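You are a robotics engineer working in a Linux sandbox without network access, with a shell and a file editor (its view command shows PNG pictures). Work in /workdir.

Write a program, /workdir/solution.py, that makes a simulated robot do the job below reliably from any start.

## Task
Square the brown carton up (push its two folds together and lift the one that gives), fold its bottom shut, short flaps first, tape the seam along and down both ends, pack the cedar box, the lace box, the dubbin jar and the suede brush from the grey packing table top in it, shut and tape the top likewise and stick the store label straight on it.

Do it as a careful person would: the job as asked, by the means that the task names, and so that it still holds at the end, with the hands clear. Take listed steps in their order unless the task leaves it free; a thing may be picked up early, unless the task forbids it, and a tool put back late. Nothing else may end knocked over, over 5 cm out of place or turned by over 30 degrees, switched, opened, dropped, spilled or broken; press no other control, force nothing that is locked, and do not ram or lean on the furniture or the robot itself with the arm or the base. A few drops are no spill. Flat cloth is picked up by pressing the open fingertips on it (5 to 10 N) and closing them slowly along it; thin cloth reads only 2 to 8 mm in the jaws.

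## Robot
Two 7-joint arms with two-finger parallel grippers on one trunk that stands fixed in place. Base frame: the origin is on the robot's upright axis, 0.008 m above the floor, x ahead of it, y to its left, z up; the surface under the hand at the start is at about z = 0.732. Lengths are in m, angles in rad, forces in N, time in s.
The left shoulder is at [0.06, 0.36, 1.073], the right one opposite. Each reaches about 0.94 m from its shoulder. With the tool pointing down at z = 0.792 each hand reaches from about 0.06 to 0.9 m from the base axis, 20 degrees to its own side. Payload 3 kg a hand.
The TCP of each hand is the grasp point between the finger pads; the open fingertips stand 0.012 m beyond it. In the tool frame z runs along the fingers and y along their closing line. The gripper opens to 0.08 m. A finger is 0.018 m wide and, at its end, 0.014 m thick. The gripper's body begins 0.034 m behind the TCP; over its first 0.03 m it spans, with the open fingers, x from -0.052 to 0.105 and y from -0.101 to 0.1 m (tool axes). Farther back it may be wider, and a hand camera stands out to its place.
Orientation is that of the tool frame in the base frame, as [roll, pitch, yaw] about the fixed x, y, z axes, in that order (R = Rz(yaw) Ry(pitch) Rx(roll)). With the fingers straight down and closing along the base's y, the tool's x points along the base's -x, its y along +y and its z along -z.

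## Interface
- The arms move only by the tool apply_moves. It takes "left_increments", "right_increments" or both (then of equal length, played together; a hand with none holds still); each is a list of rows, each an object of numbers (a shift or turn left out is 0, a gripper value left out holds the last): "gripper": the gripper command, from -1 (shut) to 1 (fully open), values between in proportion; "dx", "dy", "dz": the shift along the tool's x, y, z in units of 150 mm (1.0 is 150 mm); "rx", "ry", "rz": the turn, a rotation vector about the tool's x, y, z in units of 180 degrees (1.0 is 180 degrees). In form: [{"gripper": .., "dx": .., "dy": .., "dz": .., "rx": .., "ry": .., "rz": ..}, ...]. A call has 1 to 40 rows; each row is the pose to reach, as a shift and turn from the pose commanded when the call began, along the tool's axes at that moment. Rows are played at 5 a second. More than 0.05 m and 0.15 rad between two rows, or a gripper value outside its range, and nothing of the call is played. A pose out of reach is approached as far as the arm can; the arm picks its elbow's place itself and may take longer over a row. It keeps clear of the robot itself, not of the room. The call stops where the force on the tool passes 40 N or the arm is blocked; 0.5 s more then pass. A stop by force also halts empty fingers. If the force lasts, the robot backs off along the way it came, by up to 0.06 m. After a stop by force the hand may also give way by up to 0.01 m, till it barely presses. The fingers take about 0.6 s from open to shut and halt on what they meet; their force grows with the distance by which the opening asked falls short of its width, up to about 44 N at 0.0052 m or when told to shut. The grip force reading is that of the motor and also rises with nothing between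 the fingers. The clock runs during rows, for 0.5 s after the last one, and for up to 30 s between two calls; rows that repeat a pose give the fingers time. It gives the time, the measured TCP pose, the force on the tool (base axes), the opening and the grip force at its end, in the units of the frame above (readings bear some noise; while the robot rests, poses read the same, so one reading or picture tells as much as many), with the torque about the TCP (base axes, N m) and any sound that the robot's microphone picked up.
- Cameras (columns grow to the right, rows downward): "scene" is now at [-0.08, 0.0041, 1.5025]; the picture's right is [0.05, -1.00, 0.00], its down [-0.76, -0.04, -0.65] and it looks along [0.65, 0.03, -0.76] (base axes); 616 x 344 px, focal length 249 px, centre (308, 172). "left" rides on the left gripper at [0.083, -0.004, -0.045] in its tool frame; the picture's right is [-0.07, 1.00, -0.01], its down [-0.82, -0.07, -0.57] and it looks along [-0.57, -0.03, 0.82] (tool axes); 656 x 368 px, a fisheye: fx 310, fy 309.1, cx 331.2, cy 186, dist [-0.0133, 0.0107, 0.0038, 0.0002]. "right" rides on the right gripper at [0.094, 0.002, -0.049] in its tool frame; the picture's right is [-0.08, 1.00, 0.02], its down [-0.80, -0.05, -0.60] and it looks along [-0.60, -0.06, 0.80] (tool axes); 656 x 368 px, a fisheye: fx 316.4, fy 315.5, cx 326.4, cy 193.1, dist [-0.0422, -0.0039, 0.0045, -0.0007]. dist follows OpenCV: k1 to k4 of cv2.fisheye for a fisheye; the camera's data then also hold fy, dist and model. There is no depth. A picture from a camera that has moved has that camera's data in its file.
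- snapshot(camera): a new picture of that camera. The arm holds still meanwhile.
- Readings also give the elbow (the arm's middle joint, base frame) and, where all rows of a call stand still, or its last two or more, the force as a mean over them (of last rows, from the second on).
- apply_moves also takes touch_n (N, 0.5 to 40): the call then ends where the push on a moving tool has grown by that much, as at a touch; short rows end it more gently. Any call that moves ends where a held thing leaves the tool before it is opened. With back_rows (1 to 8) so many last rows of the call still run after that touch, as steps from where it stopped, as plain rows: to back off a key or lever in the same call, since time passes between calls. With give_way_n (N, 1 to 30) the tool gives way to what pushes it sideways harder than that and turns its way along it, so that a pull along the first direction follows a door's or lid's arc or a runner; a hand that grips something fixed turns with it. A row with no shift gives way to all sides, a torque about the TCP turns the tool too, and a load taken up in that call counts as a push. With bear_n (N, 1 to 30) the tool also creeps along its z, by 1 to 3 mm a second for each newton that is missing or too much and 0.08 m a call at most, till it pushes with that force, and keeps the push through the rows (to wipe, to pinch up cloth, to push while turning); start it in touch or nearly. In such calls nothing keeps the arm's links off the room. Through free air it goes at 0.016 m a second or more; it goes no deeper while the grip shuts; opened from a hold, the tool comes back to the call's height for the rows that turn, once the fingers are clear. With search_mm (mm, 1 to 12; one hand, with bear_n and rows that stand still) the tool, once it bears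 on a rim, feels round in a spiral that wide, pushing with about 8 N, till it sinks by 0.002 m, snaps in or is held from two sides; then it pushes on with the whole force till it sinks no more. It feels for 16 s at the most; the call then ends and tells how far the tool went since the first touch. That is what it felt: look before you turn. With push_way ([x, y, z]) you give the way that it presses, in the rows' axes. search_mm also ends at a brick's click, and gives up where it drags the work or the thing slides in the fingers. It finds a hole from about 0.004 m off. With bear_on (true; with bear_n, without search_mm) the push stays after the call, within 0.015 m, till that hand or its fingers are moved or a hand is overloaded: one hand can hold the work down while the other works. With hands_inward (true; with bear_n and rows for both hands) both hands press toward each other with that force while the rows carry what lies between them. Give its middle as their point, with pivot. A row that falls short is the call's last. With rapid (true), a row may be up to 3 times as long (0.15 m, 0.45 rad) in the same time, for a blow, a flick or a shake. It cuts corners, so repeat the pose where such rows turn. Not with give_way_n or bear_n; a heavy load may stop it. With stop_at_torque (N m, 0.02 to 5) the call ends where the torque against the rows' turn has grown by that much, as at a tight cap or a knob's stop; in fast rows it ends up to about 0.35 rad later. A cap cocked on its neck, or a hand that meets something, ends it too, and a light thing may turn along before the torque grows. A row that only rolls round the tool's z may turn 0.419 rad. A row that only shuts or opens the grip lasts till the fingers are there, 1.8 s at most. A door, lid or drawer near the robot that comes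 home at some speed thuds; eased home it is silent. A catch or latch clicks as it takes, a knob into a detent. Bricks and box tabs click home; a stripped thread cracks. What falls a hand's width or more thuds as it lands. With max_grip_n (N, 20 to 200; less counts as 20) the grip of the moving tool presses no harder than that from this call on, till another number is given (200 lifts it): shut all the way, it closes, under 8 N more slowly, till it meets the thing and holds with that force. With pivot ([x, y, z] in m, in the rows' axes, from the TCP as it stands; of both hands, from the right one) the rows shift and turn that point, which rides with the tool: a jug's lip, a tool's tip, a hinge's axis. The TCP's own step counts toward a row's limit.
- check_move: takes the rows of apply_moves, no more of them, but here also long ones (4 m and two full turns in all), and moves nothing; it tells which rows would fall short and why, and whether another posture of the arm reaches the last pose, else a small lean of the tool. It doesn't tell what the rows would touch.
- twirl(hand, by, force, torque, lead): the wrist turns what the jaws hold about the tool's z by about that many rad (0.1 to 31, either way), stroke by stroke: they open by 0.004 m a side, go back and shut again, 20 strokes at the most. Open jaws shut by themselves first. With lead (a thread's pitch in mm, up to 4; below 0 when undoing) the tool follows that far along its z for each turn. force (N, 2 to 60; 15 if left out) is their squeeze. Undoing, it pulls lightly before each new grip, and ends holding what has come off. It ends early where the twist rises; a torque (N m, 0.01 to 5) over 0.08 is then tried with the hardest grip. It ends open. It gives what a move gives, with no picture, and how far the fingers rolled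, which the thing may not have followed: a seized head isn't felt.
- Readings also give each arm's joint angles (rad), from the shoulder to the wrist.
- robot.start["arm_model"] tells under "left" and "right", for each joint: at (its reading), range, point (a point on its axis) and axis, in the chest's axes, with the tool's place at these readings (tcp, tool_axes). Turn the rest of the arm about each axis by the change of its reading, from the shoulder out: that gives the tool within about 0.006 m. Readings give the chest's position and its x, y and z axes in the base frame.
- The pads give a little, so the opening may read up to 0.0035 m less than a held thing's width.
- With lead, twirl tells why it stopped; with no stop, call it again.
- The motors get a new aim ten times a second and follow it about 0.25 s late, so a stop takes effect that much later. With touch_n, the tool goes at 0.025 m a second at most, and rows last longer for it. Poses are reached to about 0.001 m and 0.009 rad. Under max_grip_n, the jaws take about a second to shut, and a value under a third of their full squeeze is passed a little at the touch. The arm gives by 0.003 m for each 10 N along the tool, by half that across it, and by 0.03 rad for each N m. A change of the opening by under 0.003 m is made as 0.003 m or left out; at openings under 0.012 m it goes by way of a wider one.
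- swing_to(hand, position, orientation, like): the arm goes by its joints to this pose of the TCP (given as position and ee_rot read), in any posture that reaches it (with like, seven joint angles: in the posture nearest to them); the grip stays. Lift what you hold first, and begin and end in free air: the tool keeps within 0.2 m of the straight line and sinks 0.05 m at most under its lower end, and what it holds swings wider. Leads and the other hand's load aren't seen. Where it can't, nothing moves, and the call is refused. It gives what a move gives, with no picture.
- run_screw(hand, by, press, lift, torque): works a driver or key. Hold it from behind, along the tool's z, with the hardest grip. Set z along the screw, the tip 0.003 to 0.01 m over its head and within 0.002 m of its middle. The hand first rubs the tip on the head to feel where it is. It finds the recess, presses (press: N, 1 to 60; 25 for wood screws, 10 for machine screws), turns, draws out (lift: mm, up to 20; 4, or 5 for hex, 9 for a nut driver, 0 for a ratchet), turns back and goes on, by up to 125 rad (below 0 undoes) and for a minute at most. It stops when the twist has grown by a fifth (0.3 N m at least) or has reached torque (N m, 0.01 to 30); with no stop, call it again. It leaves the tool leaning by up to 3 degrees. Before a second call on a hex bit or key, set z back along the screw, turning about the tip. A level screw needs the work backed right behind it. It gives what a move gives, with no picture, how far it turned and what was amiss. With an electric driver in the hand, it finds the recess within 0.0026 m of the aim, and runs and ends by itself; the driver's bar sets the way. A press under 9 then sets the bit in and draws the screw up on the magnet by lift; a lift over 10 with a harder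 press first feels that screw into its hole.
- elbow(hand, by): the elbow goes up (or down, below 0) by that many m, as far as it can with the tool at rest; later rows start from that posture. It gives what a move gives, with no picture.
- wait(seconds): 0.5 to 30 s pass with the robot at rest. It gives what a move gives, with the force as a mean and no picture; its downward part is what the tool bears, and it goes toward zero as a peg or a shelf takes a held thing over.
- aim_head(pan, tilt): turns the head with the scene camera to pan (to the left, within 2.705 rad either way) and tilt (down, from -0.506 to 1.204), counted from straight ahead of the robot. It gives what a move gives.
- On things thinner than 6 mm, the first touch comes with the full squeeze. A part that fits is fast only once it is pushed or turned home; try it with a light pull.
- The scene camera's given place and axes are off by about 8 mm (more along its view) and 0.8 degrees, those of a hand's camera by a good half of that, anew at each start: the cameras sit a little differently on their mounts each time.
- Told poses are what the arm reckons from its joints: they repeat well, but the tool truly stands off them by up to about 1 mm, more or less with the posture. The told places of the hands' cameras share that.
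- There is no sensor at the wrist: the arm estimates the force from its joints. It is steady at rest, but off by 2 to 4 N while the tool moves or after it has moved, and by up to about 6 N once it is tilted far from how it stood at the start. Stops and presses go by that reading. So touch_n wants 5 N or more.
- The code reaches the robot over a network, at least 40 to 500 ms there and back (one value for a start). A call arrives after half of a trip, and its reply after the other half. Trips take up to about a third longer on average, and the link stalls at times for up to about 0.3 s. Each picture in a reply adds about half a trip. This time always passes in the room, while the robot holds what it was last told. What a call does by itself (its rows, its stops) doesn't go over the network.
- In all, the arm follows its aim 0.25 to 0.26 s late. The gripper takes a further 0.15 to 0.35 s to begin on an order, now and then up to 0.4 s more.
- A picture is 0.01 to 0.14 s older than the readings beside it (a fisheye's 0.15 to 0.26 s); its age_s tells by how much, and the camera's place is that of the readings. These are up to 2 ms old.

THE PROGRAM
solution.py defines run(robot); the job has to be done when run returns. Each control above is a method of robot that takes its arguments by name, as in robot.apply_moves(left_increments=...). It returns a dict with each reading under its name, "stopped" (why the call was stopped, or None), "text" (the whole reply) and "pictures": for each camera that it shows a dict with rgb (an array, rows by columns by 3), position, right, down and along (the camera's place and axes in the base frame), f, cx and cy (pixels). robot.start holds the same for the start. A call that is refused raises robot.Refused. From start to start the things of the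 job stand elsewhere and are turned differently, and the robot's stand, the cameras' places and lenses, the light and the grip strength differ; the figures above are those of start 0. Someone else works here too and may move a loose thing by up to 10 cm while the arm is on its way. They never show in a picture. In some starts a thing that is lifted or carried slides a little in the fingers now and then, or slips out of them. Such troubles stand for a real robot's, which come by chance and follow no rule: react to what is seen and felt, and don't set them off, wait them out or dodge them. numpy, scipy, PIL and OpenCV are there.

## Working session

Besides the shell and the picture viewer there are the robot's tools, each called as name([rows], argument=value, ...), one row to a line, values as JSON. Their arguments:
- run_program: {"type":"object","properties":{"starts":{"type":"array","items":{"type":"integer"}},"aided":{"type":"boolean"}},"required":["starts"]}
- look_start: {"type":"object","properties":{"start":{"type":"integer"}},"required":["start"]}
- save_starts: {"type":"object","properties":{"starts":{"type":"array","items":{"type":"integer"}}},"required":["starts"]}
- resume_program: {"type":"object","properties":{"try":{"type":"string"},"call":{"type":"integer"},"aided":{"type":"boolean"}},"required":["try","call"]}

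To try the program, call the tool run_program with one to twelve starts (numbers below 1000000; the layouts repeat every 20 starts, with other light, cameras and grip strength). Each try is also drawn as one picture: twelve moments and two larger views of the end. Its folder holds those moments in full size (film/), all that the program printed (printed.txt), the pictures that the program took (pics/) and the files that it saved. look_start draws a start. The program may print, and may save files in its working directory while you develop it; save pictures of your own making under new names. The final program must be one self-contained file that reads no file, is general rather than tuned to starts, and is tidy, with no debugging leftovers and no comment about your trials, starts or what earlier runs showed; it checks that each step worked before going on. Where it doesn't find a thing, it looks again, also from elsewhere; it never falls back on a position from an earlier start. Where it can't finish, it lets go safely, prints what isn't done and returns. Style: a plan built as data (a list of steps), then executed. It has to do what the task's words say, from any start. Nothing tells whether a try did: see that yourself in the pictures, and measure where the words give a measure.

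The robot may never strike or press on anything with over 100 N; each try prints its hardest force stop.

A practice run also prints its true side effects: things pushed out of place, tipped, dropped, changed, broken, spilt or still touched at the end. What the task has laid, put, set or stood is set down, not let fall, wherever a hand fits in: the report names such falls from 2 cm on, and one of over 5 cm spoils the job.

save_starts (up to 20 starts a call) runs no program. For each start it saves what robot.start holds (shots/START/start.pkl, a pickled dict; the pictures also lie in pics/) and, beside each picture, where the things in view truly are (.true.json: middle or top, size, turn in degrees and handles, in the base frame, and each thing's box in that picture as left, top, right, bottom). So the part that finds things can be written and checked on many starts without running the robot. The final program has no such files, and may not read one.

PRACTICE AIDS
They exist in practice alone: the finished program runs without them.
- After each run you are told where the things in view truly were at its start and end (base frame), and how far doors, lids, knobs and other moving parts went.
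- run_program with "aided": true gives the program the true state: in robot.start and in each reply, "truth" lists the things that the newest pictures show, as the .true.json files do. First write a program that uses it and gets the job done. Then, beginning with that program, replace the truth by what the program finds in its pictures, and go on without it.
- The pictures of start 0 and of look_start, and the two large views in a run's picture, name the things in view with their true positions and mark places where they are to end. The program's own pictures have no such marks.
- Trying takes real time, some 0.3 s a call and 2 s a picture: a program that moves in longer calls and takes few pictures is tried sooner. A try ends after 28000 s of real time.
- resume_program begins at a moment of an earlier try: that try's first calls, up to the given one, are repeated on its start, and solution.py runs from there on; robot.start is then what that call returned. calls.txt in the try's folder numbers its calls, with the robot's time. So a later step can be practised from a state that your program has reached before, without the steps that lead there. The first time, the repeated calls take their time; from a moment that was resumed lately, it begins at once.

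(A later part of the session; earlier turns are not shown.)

```bash
cd /workdir && ls && ls runs | tail -20 && wc -l src/* && cat src/60_steps.py
```

```text
build.py
data
dev
pics
runs
shots
solution.py
src
src_075
src_083
src_087
start0
084_start114
084_start118
085_start103
086_start103
087_start102
087_start104
087_start105
087_start106
087_start108
087_start109
087_start110
087_start118
088_start103
088_start111
088_start113
088_start114
088_start115
088_start116
088_start118
088_start119
   67 src/00_head.py
  177 src/10_geom.py
  149 src/20_arms.py
  193 src/30_poses.py
  196 src/40_camera.py
  164 src/45_shapes.py
  227 src/50_layout.py
  111 src/55_bench.py
  542 src/60_steps.py
   59 src/70_plan.py
 1885 total
# ---------------------------------------------------------------- the steps

def calibrate(bench, views, flat, height_doubt, spans):
    """Fit the flat carton's place and the cameras' errors to each other."""
    fit = fit_outline(views, lambda v: Place(v[:3], v[3]).put(KINDS['flat carton'].solids), flat.values,
                      [0.03, 0.03, height_doubt, 5], 'tan', spans=spans, loose=list(bench.cameras.values()))
    expect(fit.agreement > 0.6, 'the views of the flat carton do not agree')
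    return Place(fit.values[:3], fit.values[3])


def slot_depth(views, flat):
    """How clearly the slots between the upper flaps show where they would be, away from the fold that gives."""
    across = flat.world(lattice(np.arange(-0.047, -0.022, 0.002), [-0.11, -0.095, -0.08, 0.08, 0.095, 0.11], FLAT_THICKNESS))
    return sum(np.ptp(sample(view.contrast('white'), view.pixels(across)).mean(1)) for view in views)


def survey(bench):
    arms = bench.arms
    for wide in bench.overviews():
        flat = find('flat carton', wide, Place((0.6, 0, TABLE_HEIGHT), -90), (0.32, 0.5))
        if flat:
            break
    expect(flat, 'the flat carton is nowhere to be seen')
    facing, close = Place(flat.origin, heading(flat.origin)), []
    arms.both([Pose(facing(-0.04, 0.17 * side, 0.3), leaning(-side * facing.s, 5, side * facing.s)) for side in (1, -1)], hold=1)
    close += bench.look(*HANDS)
    arms.both([Pose(facing(-0.1, 0.135 * side, 0.27), pointing(-Z, -facing.e)) for side in (1, -1)], hold=1)
    close += bench.look(*HANDS)
    flat = calibrate(bench, wide + close, flat, 0.015, (0.03, 0.02, 0.012, 0.006, 0.003))
    flat = max(flat, flat.shifted(turn=180), key=lambda place: slot_depth(close, place))

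    feeling = fingertip(flat(z=FLAT_THICKNESS), pointing(-Z, -facing.e), 0)
    arms.both((feeling.moved(0.12 * Z), watching('right', flat)))
    arms.move('left', feeling.moved(0.012 * Z), step=0.02)
    expect(arms.move('left', feeling.moved(-0.012 * Z), step=0.002, touch_n=6), 'the carton is not felt where it is seen')
    arms.bear('left', 8)
    height = arms.pose('left').p[2] - TIP - FLAT_THICKNESS - 0.002
    bench.rise('left')
    flat = calibrate(bench, wide + close, Place([*flat.origin[:2], height], flat.yaw), 0.0001, (0.006, 0.003, 0.002))

    table = find('table', wide, Place((0.4, 0, height), 0), (0.25, 0.4))
    expect(table, "the table's edges are not seen")
    bench.things, bench.carton = {'table': table}, Carton(flat, 'lying', FLAT_ANGLE)
    for name, e, s in (('blue store box', 0.6, 0.4), ('green store box', 0.6, -0.4), ('leaflet', 0.47, 0)):
        place = find(name, wide, table.shifted(e, s), (0.2, 0.25))
        expect(place, f'the {name} is not seen')
        bench.things[name] = place
    for name in ('tape gun', 'label', *GOODS):
        if not bench.find(name, wide + close):
            bench.seek(name, HANDS)


def pick_up(bench, hand, name, hold, heights, widths, force):
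    """Take a thing at the pose hold(place), looking at it from each of the heights on the way down."""
    arms = bench.arms
    for _ in range(4):
        pose = hold(bench.hover(hand, name, hold, heights))
        arms.move(hand, pose.moved(0.035 * Z))
        if not arms.move(hand, pose, step=0.005, touch_n=12):
            if widths[0] < arms.shut(hand, force) < widths[1]:
                return pose
            arms.release(hand, pose.width)
        bench.rise(hand)
    raise Trouble(f'the fingers do not get hold of the {name}')


def take(bench, name, grip):
    """Pick one of the goods up with the left hand; grip(place) tells the turn and lean of the hand."""
    width = GOODS[name].size[1]
    widths = (width - 0.008, width + 0.004)

    def hold(place):
        pose = gripping(name, place, *grip(place))
        expect(ease('left', pose, bench.solids_round(name)) > -0.003, f'the hand has no room at the {name}')
        return pose

    bench.arms.move('right', lookout('right'))
    pose = pick_up(bench, 'left', name, hold, (0.12, 0.05), widths, 20)
    bench.arms.holds['left'] = Hold(widths[0], lambda: (bench.rise('left'), set_down(bench, 'left', pose)))


def set_down(bench, hand, pose, height=0.25):
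    """Carry what a hand holds to a pose on the table, coming from that height, and let go."""
    arms = bench.arms
    arms.move(hand, within_reach(hand, pose.moved(height * Z).jaws(0)), pose.moved(0.015 * Z).jaws(0), step=0.03)
    arms.move(hand, pose.jaws(0), step=0.002, touch_n=9)
    arms.release(hand, pose.width)
    bench.rise(hand)


def carry(bench, name, spot, grip):
    height = 0.065 if bench.carton.stance == 'lying' else 0.22
    take(bench, name, lambda place: grip)
    bench.arms.move('left', within_reach('left', bench.arms.aim['left'].moved(height * Z)), step=0.025)
    set_down(bench, 'left', gripping(name, spot, *grip), height)


def drag(bench, name, spot, turn):
    start = dragging(name, bench.hover('left', name, lambda place: dragging(name, place, turn), (0.12, 0.05)), turn)
    bench.arms.move('left', start.moved(0.012 * Z), hold=2)
    bench.arms.move('left', start.moved(0.001 * Z), step=0.003)
    bench.arms.move('left', *[start.moved(0.001 * Z)] * 6, dragging(name, spot, turn).moved(0.001 * Z), step=0.006, bear_n=7)
    bench.rise('left')


def move_aside(bench, names, room):
    """Bring one of these goods to a better spot, if there is any. Tells whether there was."""
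    things = bench.things
    carries = ((carry, name, choose_parking(things, name, bench.solids_round(name), room, bench.work, margin))
               for margin in (0.012, 0.003) for name in names)
    drags = ((drag, name, choose_drag(name, things[name], bench.solids_round(name)))
             for name in names if not possible_grips(name, things[name], bench.solids_round(name), 0.003))
    for move, name, way in itertools.chain(carries, drags):
        if way:
            move(bench, name, *way)
            if not bench.find(name, bench.look('left'), near=way[0]):
                bench.seek(name, ['left'])
            return True
    return False


def make_room(bench):
    things = bench.things
    bench.work = choose_work_place(things)
    bench.squaring = choose_squaring_place(things, bench.carton.place, bench.work)
    room = room_needed(bench.carton.place, bench.squaring, bench.work)
    for _ in range(3 * len(GOODS)):
        if not move_aside(bench, [name for name in GOODS if not can_stay(things, name, room, bench.work)], room):
            break


def slide_carton(bench):
    """Two fingertips press on the flat carton and slide it to where there is room at both folds."""
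    arms, goal, flat = bench.arms, bench.squaring, bench.see_carton().place
    for _ in range(7):
        if flat.distance(goal) < 0.008 and abs(wrap(flat.yaw - goal.yaw)) < 3:
            return
        path = [place for place in sliding_path(flat, goal, 13) if abs(wrap(place.yaw - flat.yaw)) < 62]
        hold = sliding_hold(path)
        arms.both(sliding(flat, hold, 0.08), sliding(flat, hold, 0.012))
        arms.both(sliding(flat, hold, 0.001), step=0.003)
        arms.both(*[sliding(place, hold, 0.001) for place in path[:1] * 6 + path], step=0.012, turn=0.05, hold=1, bear_n=8)
        bench.rise(*HANDS)
        flat = bench.see_carton({'place': path[-1]}, {}).place
    raise Trouble('the flat carton does not slide into place')


def square_up(bench):
    """Push the folds together, lift the one that gives, and bend the creases past square so that the carton stays open."""
    arms, tube = bench.arms, lying_place(bench.work)
    carton = bench.see_carton({'angle': FLAT_ANGLE}, {'angle': 25}, {'angle': 55}, {'angle': 66, 'place': tube})
    start, bite = (FLAT_ANGLE, next(bench.bites)) if carton.angle < 4.5 else (carton.angle, -0.001)
    flat, end = carton.place.shifted(SHORT * (1 - cos(start)) / 2), tube.shifted(0.035)
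    squeeze = np.interp(start, [2, 13, 45], [0.01, 0.009, 0.002])
    arms.both(prising(flat, start, -0.03, 0.14), prising(flat, start, -0.022, 0.03))
    arms.both(prising(flat, start, -0.02, 0.005), step=0.005)
    arms.both(prising(flat, start, -0.014, 0, bite), prising(flat, start, squeeze, 0, bite), step=0.002, hold=1)
    stages = [stage for stage in ((6, 0.011), (13, 0.009), (20, 0.006), (28, 0.004)) if stage[0] > start]
    arms.both(*[prising(flat, *stage, 0, bite) for stage in [(start, squeeze), *stages]], step=0.005, hold=2)
    if (arms.force('right') - arms.force('left')) @ flat.e / 2 > 15:
        arms.both(prising(flat, start, squeeze, 0, bite), prising(flat, start, -0.02, 0.002), step=0.005)
        raise Trouble('the fold does not give')
    arms.both(prising(flat, max(start, 45), 0.003), *[overbending(flat, *stage) for stage in OVERBENDING], step=0.008, hold=1)
    arms.both(*[overbending(flat.toward(end, share), *CARRYING) for share in np.linspace(0, 1, 10)], step=0.01, turn=0.05)
    arms.both(*[overbending(end, *stage) for stage in EASING], step=0.008)
    arms.both([arms.aim[hand].moved(0.01 * Z + out * end.e) for hand, out in zip(HANDS, (-0.02, 0.065))], step=0.008)
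    bench.rise(*HANDS)
    carton = bench.see_carton({'angle': 66, 'place': tube}, {})
    expect(carton.angle > 48, 'the carton does not stay open')
    expect(carton.place.distance(tube) < 0.05 and abs(wrap(carton.place.yaw - tube.yaw)) < 20, 'the carton slipped')


def stand_on_top(bench):
    """Stand the open carton up by one of its bottom flaps."""
    arms, stand = bench.arms, bench.work.shifted(turn=CROSSWISE)
    standing = {'stance': 'on flaps', 'angle': 69, 'place': stand}
    carton = bench.see_carton({}, standing)
    if carton.stance == 'lying':
        tube, height = carton.place, SHORT * sin(carton.angle) + BOARD
        pinch = upending(tube, height, 0, 0, width=0.04)
        arms.move('left', lookout('left', 0.1, -0.15))
        arms.move('right', Pose(pinch.p + 0.09 * Z - 0.05 * tube.s, rot(-tube.e, 35) @ pinch.R, 0.04), pinch.moved(-0.042 * tube.s))
        arms.move('right', pinch, step=0.012)
        arms.pinch_flap('right')
        arms.move('right', *[upending(tube.toward(stand, angle / 90), height, angle, 0.012 + 0.055 * ramp(angle, 0, 40))
                             for angle in range(0, 91, 10)], upending(stand, height, 90, 0.012), step=0.015)
        arms.move('right', upending(stand, height, 90, 0), step=0.003, hold=1)
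        arms.release('right', 0.04)
        arms.move('right', upending(stand, height, 90, 0.02, 0.04), upending(stand.shifted(s=-0.01), height, 90, 0.04, 0.04))
        expect(bench.see_carton(standing, {}).stance == 'on flaps', 'the carton does not stand')


def crease_bottom_short_flaps(bench):
    arms, rim = bench.arms, bench.see_carton().rim
    arms.both(on_bottom_short_flaps(rim, 0, 0.04, 0.08), on_bottom_short_flaps(rim, 0, 0.015))
    arms.both(*[on_bottom_short_flaps(rim, angle) for angle in (*range(0, 120, 15), 119, 119, *range(105, 29, -15))], step=0.01)
    arms.both(on_bottom_short_flaps(rim, 0, 0.02), on_bottom_short_flaps(rim, 0, 0.04, 0.08))
    carton = bench.see_carton({'angle': 87, 'flaps': SHORTS_IN}, {'angle': 75, 'flaps': SHORTS_IN})
    expect(carton.angle > 81, 'the short flaps do not hold the carton square')


def turn_lengthwise(bench):
    """Carry the standing carton to the work place by a long flap."""
    arms, start = bench.arms, bench.see_carton({}, {'place': bench.work}).place

    def pinch(place, up, width):
        return Pose(place(0, -(SHORT + BOARD) / 2, RIM_ON_FLAPS + FLAP - 0.02 + up), pointing(-Z, place.e), width)

    arms.move('right', pinch(start, 0.08, 0.04), pinch(start, 0.04, 0.04))
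    arms.move('right', pinch(start, 0, 0.04), step=0.012)
    arms.pinch_flap('right')
    arms.move('right', *[pinch(start.toward(bench.work, share), 0.015, 0) for share in np.linspace(0, 1, 8)], step=0.015, turn=0.1)
    arms.move('right', pinch(bench.work, 0, 0), step=0.003, hold=1)
    arms.release('right', 0.03)
    arms.shift('right', 0.07 * Z)
    expect_at_work_place(bench, bench.see_carton({'place': bench.work, 'flaps': SHORTS_IN}))


def expect_at_work_place(bench, carton):
    off, askew = carton.place.distance(bench.work), abs(wrap(carton.place.yaw - bench.work.yaw))
    expect(off < 0.025 and askew < 8, 'the carton is not at the work place')


def crease_top_short_flaps(bench):
    creased = {'flaps': SPREAD_SHORTS_IN}
    arms, rim = bench.arms, bench.see_carton({}, creased).rim
    arms.both(on_top_short_flaps(rim, 0, 0.02, 0.1), on_top_short_flaps(rim, 0, 0.018))
    arms.both(*[on_top_short_flaps(rim, angle) for angle in (0, 10, 20, *range(30, 120, 15), 119, 119, 90, 65, 45)], step=0.01)
    arms.both(on_top_short_flaps(rim, 45, up=0.1))
    expect(min(bench.see_carton(creased, {}).flaps[1::2]) > 45, 'a short flap springs back too far')


def fold_long_flaps(bench):
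    """The left hand keeps the short flaps down till the first long flap is over them, then folds the second."""
    arms, carton = bench.arms, bench.see_carton({}, {'flaps': HALF_SHUT})
    rim, empty = carton.rim, carton.stance == 'on flaps'
    angles = [-10, 0, 12, 24, 36, 48] if empty else [-80, -60, -45, -30, -15, 0, 15, 30, 48]

    def on_flap_at(hand, angle, up=0.0):
        return on_long_flap(rim, hand, angle, up, by_edge=empty)

    arms.both((holding_short_flaps(rim, 0.12), on_flap_at('right', angles[0], 0.06 if empty else 0.14)),
              (holding_short_flaps(rim, 0.06), on_flap_at('right', angles[0], 0.015 if empty else 0.03)))
    arms.move('left', holding_short_flaps(rim, 0), step=0.01, hold=1)
    arms.move('right', *[on_flap_at('right', angle) for angle in angles[1:]], step=0.008, hold=1)
    arms.move('left', holding_short_flaps(rim, 0.115), holding_short_flaps(rim, 0.13).moved(0.08 * rim.s), step=0.02)
    arms.move('right', *[on_flap_at('right', angle) for angle in (57, 68, 79, 90)], on_flap_at('right', 90, -0.003), step=0.008, hold=1)
    arms.bear('right', 14)
    arms.move('left', on_flap_at('left', angles[0], 0.05 if empty else 0.12), on_flap_at('left', angles[0], 0.015 if empty else 0.03))
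    arms.move('left', *[on_flap_at('left', angle) for angle in (*angles[1:], 60, 75, 90)], on_flap_at('left', 90, -0.004), step=0.01, hold=3)
    arms.both(*[[on_flap_at(hand, angle) for hand in HANDS] for angle in (75, 60, 45, 30, 15)], step=0.012)
    arms.both([on_flap_at(hand, 0, 0.03) for hand in HANDS])
    arms.settle(*HANDS)
    expect(min(bench.see_carton({'flaps': HALF_SHUT}, {}).flaps[::2]) > 25, 'a long flap springs back too far')
< truncated lines 300-312 >
...e):
        return rearing_gun(place.shifted(-0.017), 0, seat_at(place)).jaws(0.05)

    pick_up(bench, 'right', 'tape gun', behind_roll, (0.2, 0.1), (0.015, 0.03), 200)
    seat, place = seat_at(things['tape gun']), things['tape gun'].shifted(0.004)
    bench.gun_place = bench.gun_place or things['tape gun']
    arms.release('right', 0.027)
    arms.move('right', rearing_gun(place, 0, seat), step=0.003)
    arms.shut('right')
    arms.holds['right'] = Hold(0.015, lambda: (bench.rise('right', height=0.44), return_gun(bench, seat)))
    arms.move('right', *[rearing_gun(place, share, seat) for share in np.linspace(0.1, 1, 10)], step=0.015, turn=0.1)
    return seat


def lower_gun(arms, pose):
    """Bring the hanging gun down to a pose from above. Tells by how much it meets something too early, as when it has slid."""
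    arms.move('right', pose.moved(0.11 * Z), hold=1)
    touched = arms.move('right', pose, step=0.005, touch_n=8)
    return arms.pose('right').p[2] - pose.p[2] if touched else 0


def return_gun(bench, seat):
    arms, place = bench.arms, bench.gun_place
    early = lower_gun(arms, rearing_gun(place, 1, seat))
    seat = (seat[0] - (early + 0.003) * (early > 0.002), seat[1])
    arms.move('right', *[rearing_gun(place, share, seat) for share in np.linspace(1, 0.02, 11)], step=0.012, turn=0.1)
    arms.move('right', rearing_gun(place, 0, seat), step=0.002, touch_n=10)
    arms.release('right', 0.05)
    bench.things['tape gun'], bench.gun_place = place, None
    arms.shift('right', -0.01 * place.e)
    bench.rise('right')


def roll_tape(bench, face, seat):
    """Roll the tape up the far end, along the seam and down the near end, while the left hand holds the flaps shut."""
    arms, r, end = bench.arms, ROLLER_RADIUS, LONG / 2 + BOARD

    def roll(*stages, **options):
        """Tells how far the roller then stands off its aim (along, up)."""
        arms.move('right', *[taping(face, *stage, seat) for stage in stages], **options)
        log('ROLL', stages[-1][2], 'aim', (np.array(stages[-1][:2]) * 1000).round(1), 'give', ((face.local(gun_in_hand(arms.pose('right'), seat, GUN_ROLLER))[::2] - stages[-1][:2]) * 1000).round(1))  # DEV
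        return face.local(gun_in_hand(arms.pose('right'), seat, GUN_ROLLER))[::2] - stages[-1][:2]

    def press(touch, way, pitch, newtons, give):
        """Press the roller on where it is to touch, judging the force by the arm's give (m per N). Tells how deep it is aimed."""
        def lag(depth):
            return -roll((*np.add(touch, np.multiply(way, depth)), pitch), step=0.004, hold=1) @ way

        free, depth = lag(-0.01), 0.001
        push = (lag(depth) - free) / give
        for _ in range(3):
            depth += (newtons - push) * give + 0.001 * (push < 2)
            push = (lag(depth) - free) / give
            if push > 0.8 * newtons:
                break
        expect(push > 3, 'the roller does not bear on the carton')
        return depth

    over_seam = taping(face, end - 0.01, r + 0.008, 88, seat)
    arms.move('right', over_seam.moved(0.11 * Z - 0.17 * face.s))
    expect(lower_gun(arms, over_seam) < 0.002, 'the gun has slid in the fingers')
    roll((end + r + 0.02, r + 0.012, 88), (end + r + 0.014, -0.055, 88), step=0.02)
    bench.look('right', 'scene')  # DEV
    depth = press((end + r, -0.055), (-1, 0), 88, 8.5, 0.0011)
    roll((end + r - depth, -0.003, 88), (end + r - 0.003, 0.008, 88), (end + 0.005, r + 0.012, 88), step=0.007)
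    depth = press((end - 0.004, r), (0, -1), 88, 13, 0.0003)
    roll((0.02, r - depth, 88), step=0.01, hold=1)
    arms.shift('left', 0.03 * Z, step=0.01)
    arms.shift('left', 0.2 * face.s + 0.05 * Z)
    arms.settle('left')
    roll((-0.045, r - depth, 80), (0.002 - end, r - depth, 72), (-end - 0.01, r + 0.004 - depth, 70), step=0.01)
    seat = (seat[0] + depth - 0.004, seat[1])
    roll(*[(-end - r - 0.008, r, pitch) for pitch in range(70, 17, -13)], step=0.02)
    arms.move('left', pressing(face, 0.05, 0.2, 0.07, 0.06), pressing(face, 0.05, 0, 0.07, 0.06), pressing(face, 0.05, 0, 0.025, 0.06))
    arms.move('left', pressing(face, 0.05, 0, 0, 0.06), step=0.005)
    arms.bear('left', 18)
    roll((-end - r - 0.012, -0.006, 18), step=0.008)
    depth = press((-end - r, -0.006), (1, 0), 18, 8.5, 0.0005)
    roll((depth + 0.001 - end - r, -0.05, 18), step=0.007, hold=1)
    roll((-end - r - 0.012, -0.05, 18), (-end - r - 0.012, -0.01, 25), (-end - r - 0.012, 0.04, 40), step=0.015)
    arms.shift('left', 0.04 * Z, step=0.015)
    arms.settle('left')
    arms.move('left', watching('left', bench.carton.place))
    roll((-0.08, 0.06, 60), (0.05, 0.07, 80))
    bench.look('right', 'scene')  # DEV
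    return seat


def tape_seen(views, face, points):
    """The share of points along the seam where the colour differs from that of the board on both sides."""
    across = np.linspace([-0.046, -0.017, 0.032], [-0.032, 0.017, 0.046], 8)
    differences = []
    for view in views:
        pixels = view.pixels(face.world(np.reshape(points, (-1, 1, 1, 3)) + across[..., None] * Y))
        colours = np.log(np.median([sample(channel, pixels) for channel in cv2.split(view.rgb)], axis=2))
        differences.append(np.linalg.norm(np.diff(colours), axis=0).min(1) * view.shows(pixels).all((1, 2)))
    log('TAPE', np.max(differences, axis=0).round(2))  # DEV
    return np.mean(np.max(differences, axis=0) > 0.13)


def tape_seam(bench):
    arms, face = bench.arms, bench.see_carton({'flaps': HALF_SHUT}, {'flaps': SHUT}).face
    arms.both((holding_long_flaps(face, 0.1, JAW_LIMIT), lookout('right', 0.12, 0.1)))
    arms.move('left', holding_long_flaps(face, 0.06, JAW_LIMIT))
    arms.move('left', *[holding_long_flaps(face, up, width) for up, width in ((0.02, 0.08), (0.014, 0.065), (0.01, 0.05), (0.006, 0.035))], step=0.008)
    arms.move('left', holding_long_flaps(face, -0.003, 0.035), step=0.003)
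    arms.bear('left', 18)
    seat = fetch_gun(bench)
    arms.shift('right', 0.1 * Z)
    return_gun(bench, roll_tape(bench, face, seat))
    face = bench.see_carton({'flaps': SHUT}).face
    arms.both([within_reach(hand, Pose(face(0.135 * side, 0.06 * side, 0.08), pointing(-Z, side * (face.e + 0.25 * face.s))))
               for hand, side in SIDE.items()], hold=1)
    views = bench.look(*HANDS)
    expect(tape_seen(views, face, patch(LONG - 0.02, 0, 0, count=(17, 1))) > 0.9, 'the seam is not taped all along')
    for view, side in zip(views, (1, -1)):
        down_end = [(side * (LONG / 2 + BOARD), 0, -down) for down in (0.012, 0.02, 0.028, 0.036)]
        expect(tape_seen([view], face, down_end) > 0.9, 'the tape does not run down both ends')


def turn_over(bench):
    """Turn the carton end over end between both hands, a quarter turn at a time."""
    arms, squeeze = bench.arms, 0.0055
    carton = bench.see_carton({}, {'stance': 'on end', 'flaps': SHUT})
    quarters = [(0, 0.025, (0, 0.003), 'on end', SHUT), (90, 0.088, (0.002, 0), 'upright', OPEN)]
    quarters = quarters[('on flaps', 'on end', 'upright').index(carton.stance):]
    for start, below, _, _, _ in quarters[:1]:
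        arms.both(clamping(carton.place, start, below, -0.04, 0.12))
    for start, below, lifts, stance, flaps in quarters:
        place = bench.carton.place
        arms.both(clamping(place, start, below, -0.015, lifts[0]), step=0.03)
        arms.both(clamping(place, start, below, squeeze, lifts[0]), step=0.003, hold=1)
        path = [clamping(place.toward(bench.work, turn / 90), start + turn, below, squeeze, 0.015) for turn in range(0, 91, 10)]
        arms.both(*path, step=0.02, turn=0.1, hold=1)
        arms.both(clamping(bench.work, start + 90, below, squeeze, lifts[1]), step=0.003, hold=2)
        expect((arms.force('left') - arms.force('right')) @ bench.work.s / 2 > 3, 'the carton slipped from between the hands')
        arms.both(clamping(bench.work, start + 90, below, -0.015, lifts[1]), step=0.005)
        bench.carton = Carton(bench.work, stance, 90, flaps)
        if stance == 'upright':
            arms.both(clamping(bench.work, 180, below, -0.025, 0.02), clamping(bench.work, 180, below, -0.08, 0.18))
    expect(bench.see_carton({}, {'stance': 'on end', 'flaps': SHUT}).stance == 'upright', 'the carton is not upright')


def spread_long_flaps(bench):
    arms, rim = bench.arms, bench.see_carton({}, {'flaps': SPREAD}).rim
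    arms.both(spreading(rim, 0, 0.16), spreading(rim, 0, 0.1))
    arms.both(*[spreading(rim, angle) for angle in (*range(0, 106, 15), *range(105, 29, -15))], step=0.012)
    bench.rise(*HANDS)
    expect(max(bench.see_carton({'flaps': SPREAD}, {}).flaps[::2]) < -40, 'a long flap does not stay out of the way')


def stow(bench, name):
    """Set what the left hand holds down in the carton."""
    arms, (roll, tilt, e, s, up), width = bench.arms, GOODS[name].stow, GOODS[name].size[1]
    bench.rise('left')
    place = bench.see_carton(hands=['right']).place

    def inside(share, above):
        return reaching_in(place, roll * share, tilt, e * share, s, up + above)

    arms.move('left', inside(0, 0.25 - up), inside(0, 0.16 - up))
    try:
        arms.move('left', inside(0, 0.015), step=0.012)
        try:
            arms.move('left', *[inside(share, 0.015 * (1 - share ** 2)) for share in (0.25, 0.5, 0.75, 1)], step=0.005, turn=0.06, hold=1)
            arms.release('left', width + 0.004, width + 0.008, width + 0.014)
            arms.move('left', inside(1, 0.025), inside(0.66, 0.03), inside(0.33, 0.03), step=0.01, turn=0.08)
        finally:
            arms.move('left', inside(0, 0.03), step=0.01, turn=0.08)
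    finally:
        arms.move('left', inside(0, 0.22 - up), step=0.02)


def seen_in_carton(bench, name):
    """Whether a patch of a thing's colour stands out against the carton's floor."""
    place = bench.carton.place
    bench.rise('left', height=0.25)
    bench.arms.move('left', Pose(place(0, -0.005, 0.25), pointing(-Z, place.s), JAW_LIMIT), hold=1)
    view, = bench.look('left')
    pixels = view.pixels(place.world(patch(LONG - 0.04, SHORT - 0.05, 0.04, count=(60, 33))))
    colour, light = (sample(view.contrast(tint), pixels) for tint in (KINDS[name].tint, 'white'))
    log('PACKED', name, (np.percentile(colour, 97) - np.percentile(colour, 30)) / np.percentile(light, 30))  # DEV
    return np.percentile(colour, 97) - np.percentile(colour, 30) > 0.8 * np.percentile(light, 30)


def pack(bench, name):
    things, work = bench.things, bench.carton.place

    def grip(place):
        return easiest_grip(name, place, round_open_carton(things, name, work))

    for _ in range(3):
        if grip(things[name])[1] > 0.001 or not move_aside(bench, [name], work.world(working_needs()[1])):
            break
    take(bench, name, lambda place: grip(place)[:1])
    try:
        stow(bench, name)
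    except Slipped:
        bench.rise('left')
        if any(bench.find(name, views) for views in bench.overviews()):
            raise
    expect(seen_in_carton(bench, name), f'the {name} is not seen in the carton')
    del things[name]


def peel_label(bench):
    """Pinch the label by a corner of its free end and peel it off the feeder. Returns the side and slant of the pinch."""
    arms = bench.arms
    label = bench.hover('right', 'label', lambda place: Pose(place(0.02), pointing(-Z, place.e)), [0.2])
    solids = solids_of(bench.things, [name for name in FIXTURES if name != 'label']) + bench.carton.solids
    pinch = max(((1, 0), (1, 20), (1, 40), (-1, 0), (-1, 20)),
                key=lambda pinch: min(0.008, *(ease('right', peeling(label, *pinch, out, 0, 0.02), solids) for out in (0, 0.034))))

    def corner(*stages, **options):
        arms.move('right', *[peeling(label, *pinch, *stage) for stage in stages], **options)

    corner((0.034, 0.1, 0.02), (0.034, 0.02, 0.02))
    corner((0.034, 0.003, 0.02), (0.019, -0.003, 0.02), (0.004, -0.003, 0.02), (0, -0.003, 0.02), (0, 0, 0.014), step=0.004, hold=2)
    corner((0.002, 0.008, 0), step=0.003, hold=4)
    corner((-0.006, 0.033, 0), (-0.006, 0.07, 0), step=0.005)
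    corner((-0.006, 0.14, 0), step=0.015)
    return pinch


def see_label(bench, spot):
    """The place of the label near a spot, as seen from straight above; None if it is not there."""
    bench.arms.move('left', Pose(spot(-0.04, 0, 0.14), pointing(-Z, -spot.e), JAW_LIMIT), hold=1)
    views = bench.look('left')
    marks = [('grey', 1, border(LABEL_LENGTH - 0.006, LABEL_WIDTH - 0.005, 0)), ('grey', -1, border(LABEL_LENGTH + 0.012, LABEL_WIDTH + 0.012, 0))]
    place, score = search(views, marks, spot, (0.03, 0.03), range(-30, 31, 3), 0.002)
    fit = fit_outline(views, lambda v: Place(v[:3], v[3]).put([block(LABEL_LENGTH, LABEL_WIDTH, 0.0005)]), place.values,
                      [0.01, 0.01, 0.005, 5], 'paper', spans=(0.004, 0.003, 0.002))
    log('LABEL', score, fit.agreement, spot.local(fit.values[:3]), fit.values[3] - spot.yaw, 'true', spot.local(TL()['centre']), wrap(TL()['yaw'] - 90 - spot.yaw, 180), TL()['foot_top_z'])  # DEV
    return Place(fit.values[:3], fit.values[3]) if score > 0.3 else None


def stick_label(bench):
    """Hold the label over the carton, square it with the seam by sight, and press it on from its free end."""
    arms, face = bench.arms, bench.see_carton().face
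    side, slant = peel_label(bench)
    fixtures = solids_of(bench.things, FIXTURES)
    spot = aim = max((face.shifted(e, LABEL_OFF_SEAM) for e in (0, -0.025, 0.025, -0.055, 0.055)),
                     key=lambda spot: min(0.015, *(ease('right', laying_label(spot, side, slant, 0.018, 0, 0.01, dip), fixtures) for dip in (3, -8))))

    def lay(*stage, dip=3, **options):
        arms.move('right', laying_label(aim, side, slant, *stage, dip=dip), **options)

    def dab(e, *heights):
        return [pressing(spot, e * side, 0, up) for up in heights]

    lay(0.11, 0, 0.1, step=0.03, turn=0.12)
    for _ in range(2):
        lay(0.03, 0, dip=-8, step=0.015, hold=2)
        label = see_label(bench, spot.shifted(z=0.03))
        expect(label, 'the label is not in the fingers')
        aim = Place(spot(*label.local(aim.origin)[:2]), aim.yaw + spot.yaw - label.yaw)
    lay(0.018, 0, step=0.004)
    arms.shift('left', 0.14 * spot.s)
    arms.move('left', pressing(spot, 0.032 * side, 0.116, 0.1), *dab(0.032, 0.025))
    arms.move('left', *dab(0.032, -0.004), step=0.004, hold=2)
    lay(0.018, 0.014, hold=3)
    lay(0.018, 0.014, 0.02, step=0.004)
    lay(0.05, 0.014, 0.03, step=0.008)
    lay(0.1, 0.014, 0.1)
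    arms.move('left', *dab(0.032, 0.02), *[pose for e in (0.01, -0.012, -0.034) for pose in dab(e, 0.02, -0.004, -0.004, -0.004, 0.02)], step=0.005)
    bench.rise(*HANDS)
    arms.move('right', lookout('right'))
    label = see_label(bench, spot)
    expect(label and abs(label.yaw - spot.yaw) < 4, 'the label does not lie straight on the carton')


def withdraw(bench):
    bench.rise(*HANDS)
    bench.arms.both([lookout(hand) for hand in HANDS])
```

```bash
cd /workdir && cat src/70_plan.py src/55_bench.py
```

```text
# ---------------------------------------------------------------- the plan

Step = namedtuple('Step', 'what do arguments', defaults=[()])
PLAN = [
    Step('find the things', survey),
    Step('make room on the table', make_room),
    Step('slide the flat carton clear', slide_carton),
    Step('square the carton up', square_up),
    Step('stand it bottom up', stand_on_top),
    Step('fold the short bottom flaps', crease_bottom_short_flaps),
    Step('turn the seam toward the robot', turn_lengthwise),
    Step('fold the long bottom flaps', fold_long_flaps),
    Step('tape the bottom', tape_seam),
    Step('turn the carton over', turn_over),
    Step('bend the long top flaps out', spread_long_flaps),
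    *(Step(f'pack the {name}', pack, [name]) for name in GOODS),
    Step('fold the short top flaps', crease_top_short_flaps),
    Step('fold the long top flaps', fold_long_flaps),
    Step('tape the top', tape_seam),
    Step('stick the label on', stick_label),
    Step('take the hands away', withdraw),
]


def let_go(bench):
    """Put back what the hands hold and take them clear."""
    arms = bench.arms
    for hand in HANDS:
        try:
            if arms.holds[hand]:
                arms.holds[hand].put_back()
            arms.shift(hand, 0.005 * Z - 0.035 * arms.aim[hand].R[:, 2], step=0.01)
        except (Trouble, arms.robot.Refused) as trouble:
            print(f'While freeing the {hand} hand: {trouble}')
    for hand in HANDS:
        try:
            bench.rise(hand, height=0.35)
        except (Trouble, arms.robot.Refused) as trouble:
            print(f'While raising the {hand} hand: {trouble}')


def attempt(bench, step):
    for _ in range(6):
        try:
            step.do(bench, *step.arguments)
            return True
        except (Trouble, bench.arms.robot.Refused) as trouble:
            print(f'Trying to {step.what}: {trouble}')
            let_go(bench)
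    return False


def run(robot):
    bench = Bench(robot)
    for number, step in enumerate(PLAN):
        if not attempt(bench, step):
            print('Not done:', '; '.join(left.what for left in PLAN[number:]))
            return
    print('The carton is packed, taped and labelled.')
# ---------------------------------------------------------------- the robot at the table

def lookout(hand, forward=0.0, inward=0.0):
    return Pose(np.array([0.38 + forward, (0.47 - inward) * SIDE[hand], 1.15]), upright(180), JAW_LIMIT)


def watching(hand, place):
    """A hand above and beside a place, with its camera turned on it."""
    outward = SIDE[hand] * Y
    return within_reach(hand, Pose(place(z=0.33) + 0.23 * outward, leaning(-outward, 10, outward), JAW_LIMIT))


class Bench:
    """The robot, and what it knows about the things on the table."""

    def __init__(self, robot):
        self.arms = Arms(robot)
        self.cameras = {'left': Camera((0.003, 0.005)), 'right': Camera((0.003, 0.005)), 'scene': Camera((0.006, 0.01))}
        self.things = {}       # the place of each thing
        self.bites = itertools.cycle((-0.0008, -0.002, 0.0006))      # heights to try at the fold that gives
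        self.carton = self.work = self.squaring = None
        self.gun_place = None      # where the tape gun is to go back to

    def look(self, *names):
        views = []
        for name in names or self.cameras:
            picture = self.arms.call('snapshot', camera=name)['pictures'][name]
            tool = self.arms.pose(name).jaws(self.arms.width(name)) if name in HANDS else None
            views.append(View(self.cameras[name], picture, tool))
        return views

    def watch(self, place, hands=HANDS):
        self.arms.go({hand: [watching(hand, place)] for hand in hands}, hold=1)
        views = self.look(*hands, 'scene')
        for hand in hands:
            self.arms.straighten(hand)
        return views

    def overviews(self, hands=HANDS):
        """Views of the whole table, from one standpoint after another."""
        for forward, inward in ((0, 0), (0.2, 0.1), (0.12, 0.27)):
            self.arms.go({hand: [lookout(hand, forward, inward)] for hand in hands}, hold=1)
            yield self.look(*hands, 'scene')

    def rise(self, *hands, height=0.29):
        """Take hands straight up, clear of all that is on the table."""
        height += self.things['table'].origin[2] if 'table' in self.things else TABLE_HEIGHT
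        low = {hand: height - self.arms.aim[hand].p[2] for hand in hands if self.arms.aim[hand].p[2] < height}
        if low:
            self.arms.go({hand: [within_reach(hand, self.arms.aim[hand].moved(share * up * Z)) for share in (0.5, 1)]
                          for hand, up in low.items()})
            self.arms.settle(*low)

    def solids_round(self, name):
        return solids_of(self.things, [other for other in self.things if other != name]) + self.carton.solids

    def find(self, name, views, near=None):
        """Look for a thing near a place or on the whole table, and note where it is."""
        table = self.things['table']
        others = solids_of(self.things, [other for other in self.things if other != name and other not in GOODS])
        others += self.carton.solids + self.carton.place.put([block(LONG, SHORT, RIM_UPRIGHT)])

        def allowed(points):
            return (on_table(table, points) > 0) & (clearance(points[..., None, :] + 0.004 * Z, others) > 0.005)

        around, reach = (near, (0.13, 0.13)) if near else (table.shifted(0.28), (0.28, TABLE_WIDTH / 2))
        place = find(name, views, around, reach, allowed)
        if place:
            self.things[name] = place
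        return place

    def seek(self, name, hands):
        """Look for a thing all over the table."""
        self.rise(*hands)
        if not any(self.find(name, views) for views in self.overviews(hands)):
            raise Trouble(f'the {name} is nowhere to be seen')

    def hover(self, hand, name, hold, heights):
        """Bring a hand down toward the pose hold(place) at a thing, and find the thing anew from each of the heights."""
        self.rise(hand)
        for _ in range(5):
            for height in heights:
                expected = self.things[name]
                pose = within_reach(hand, hold(expected).moved(height * Z).jaws(JAW_LIMIT))
                above = within_reach(hand, pose.moved(max(0, self.arms.aim[hand].p[2] - pose.p[2]) * Z))
                self.arms.move(hand, above, pose, hold=1)
                place = self.find(name, self.look(hand), near=expected)
                if not (place and place.distance(expected) < 0.02 and abs(wrap(place.yaw - expected.yaw)) < 15):
                    break
            else:
                return place
            self.rise(hand)
            if not self.find(name, self.look(hand), near=expected):
                self.seek(name, [hand])
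        raise Trouble(f'the {name} does not stay where it is seen')

    def see_carton(self, *guesses, hands=HANDS):
        """Measure the carton. Each guess tells how it may have changed since it was last seen."""
        guesses = [self.carton._replace(**changes) for changes in guesses or [{}]]
        for views in itertools.chain([self.watch(guesses[0].place, hands)], self.overviews(hands)):
            fits = [fit_carton(views, guess) for guess in guesses]
            if max(fit.agreement for fit in fits) < 0.7:
                fits += [fit_carton(views, relocated(views, guess)) for guess in guesses]
            best = max(fits, key=lambda fit: fit.agreement)
            self.fits = fits  # DEV
            if best.agreement > 0.55:
                self.carton = best.values
                return self.carton
        raise Trouble('the carton does not look as it should')
```

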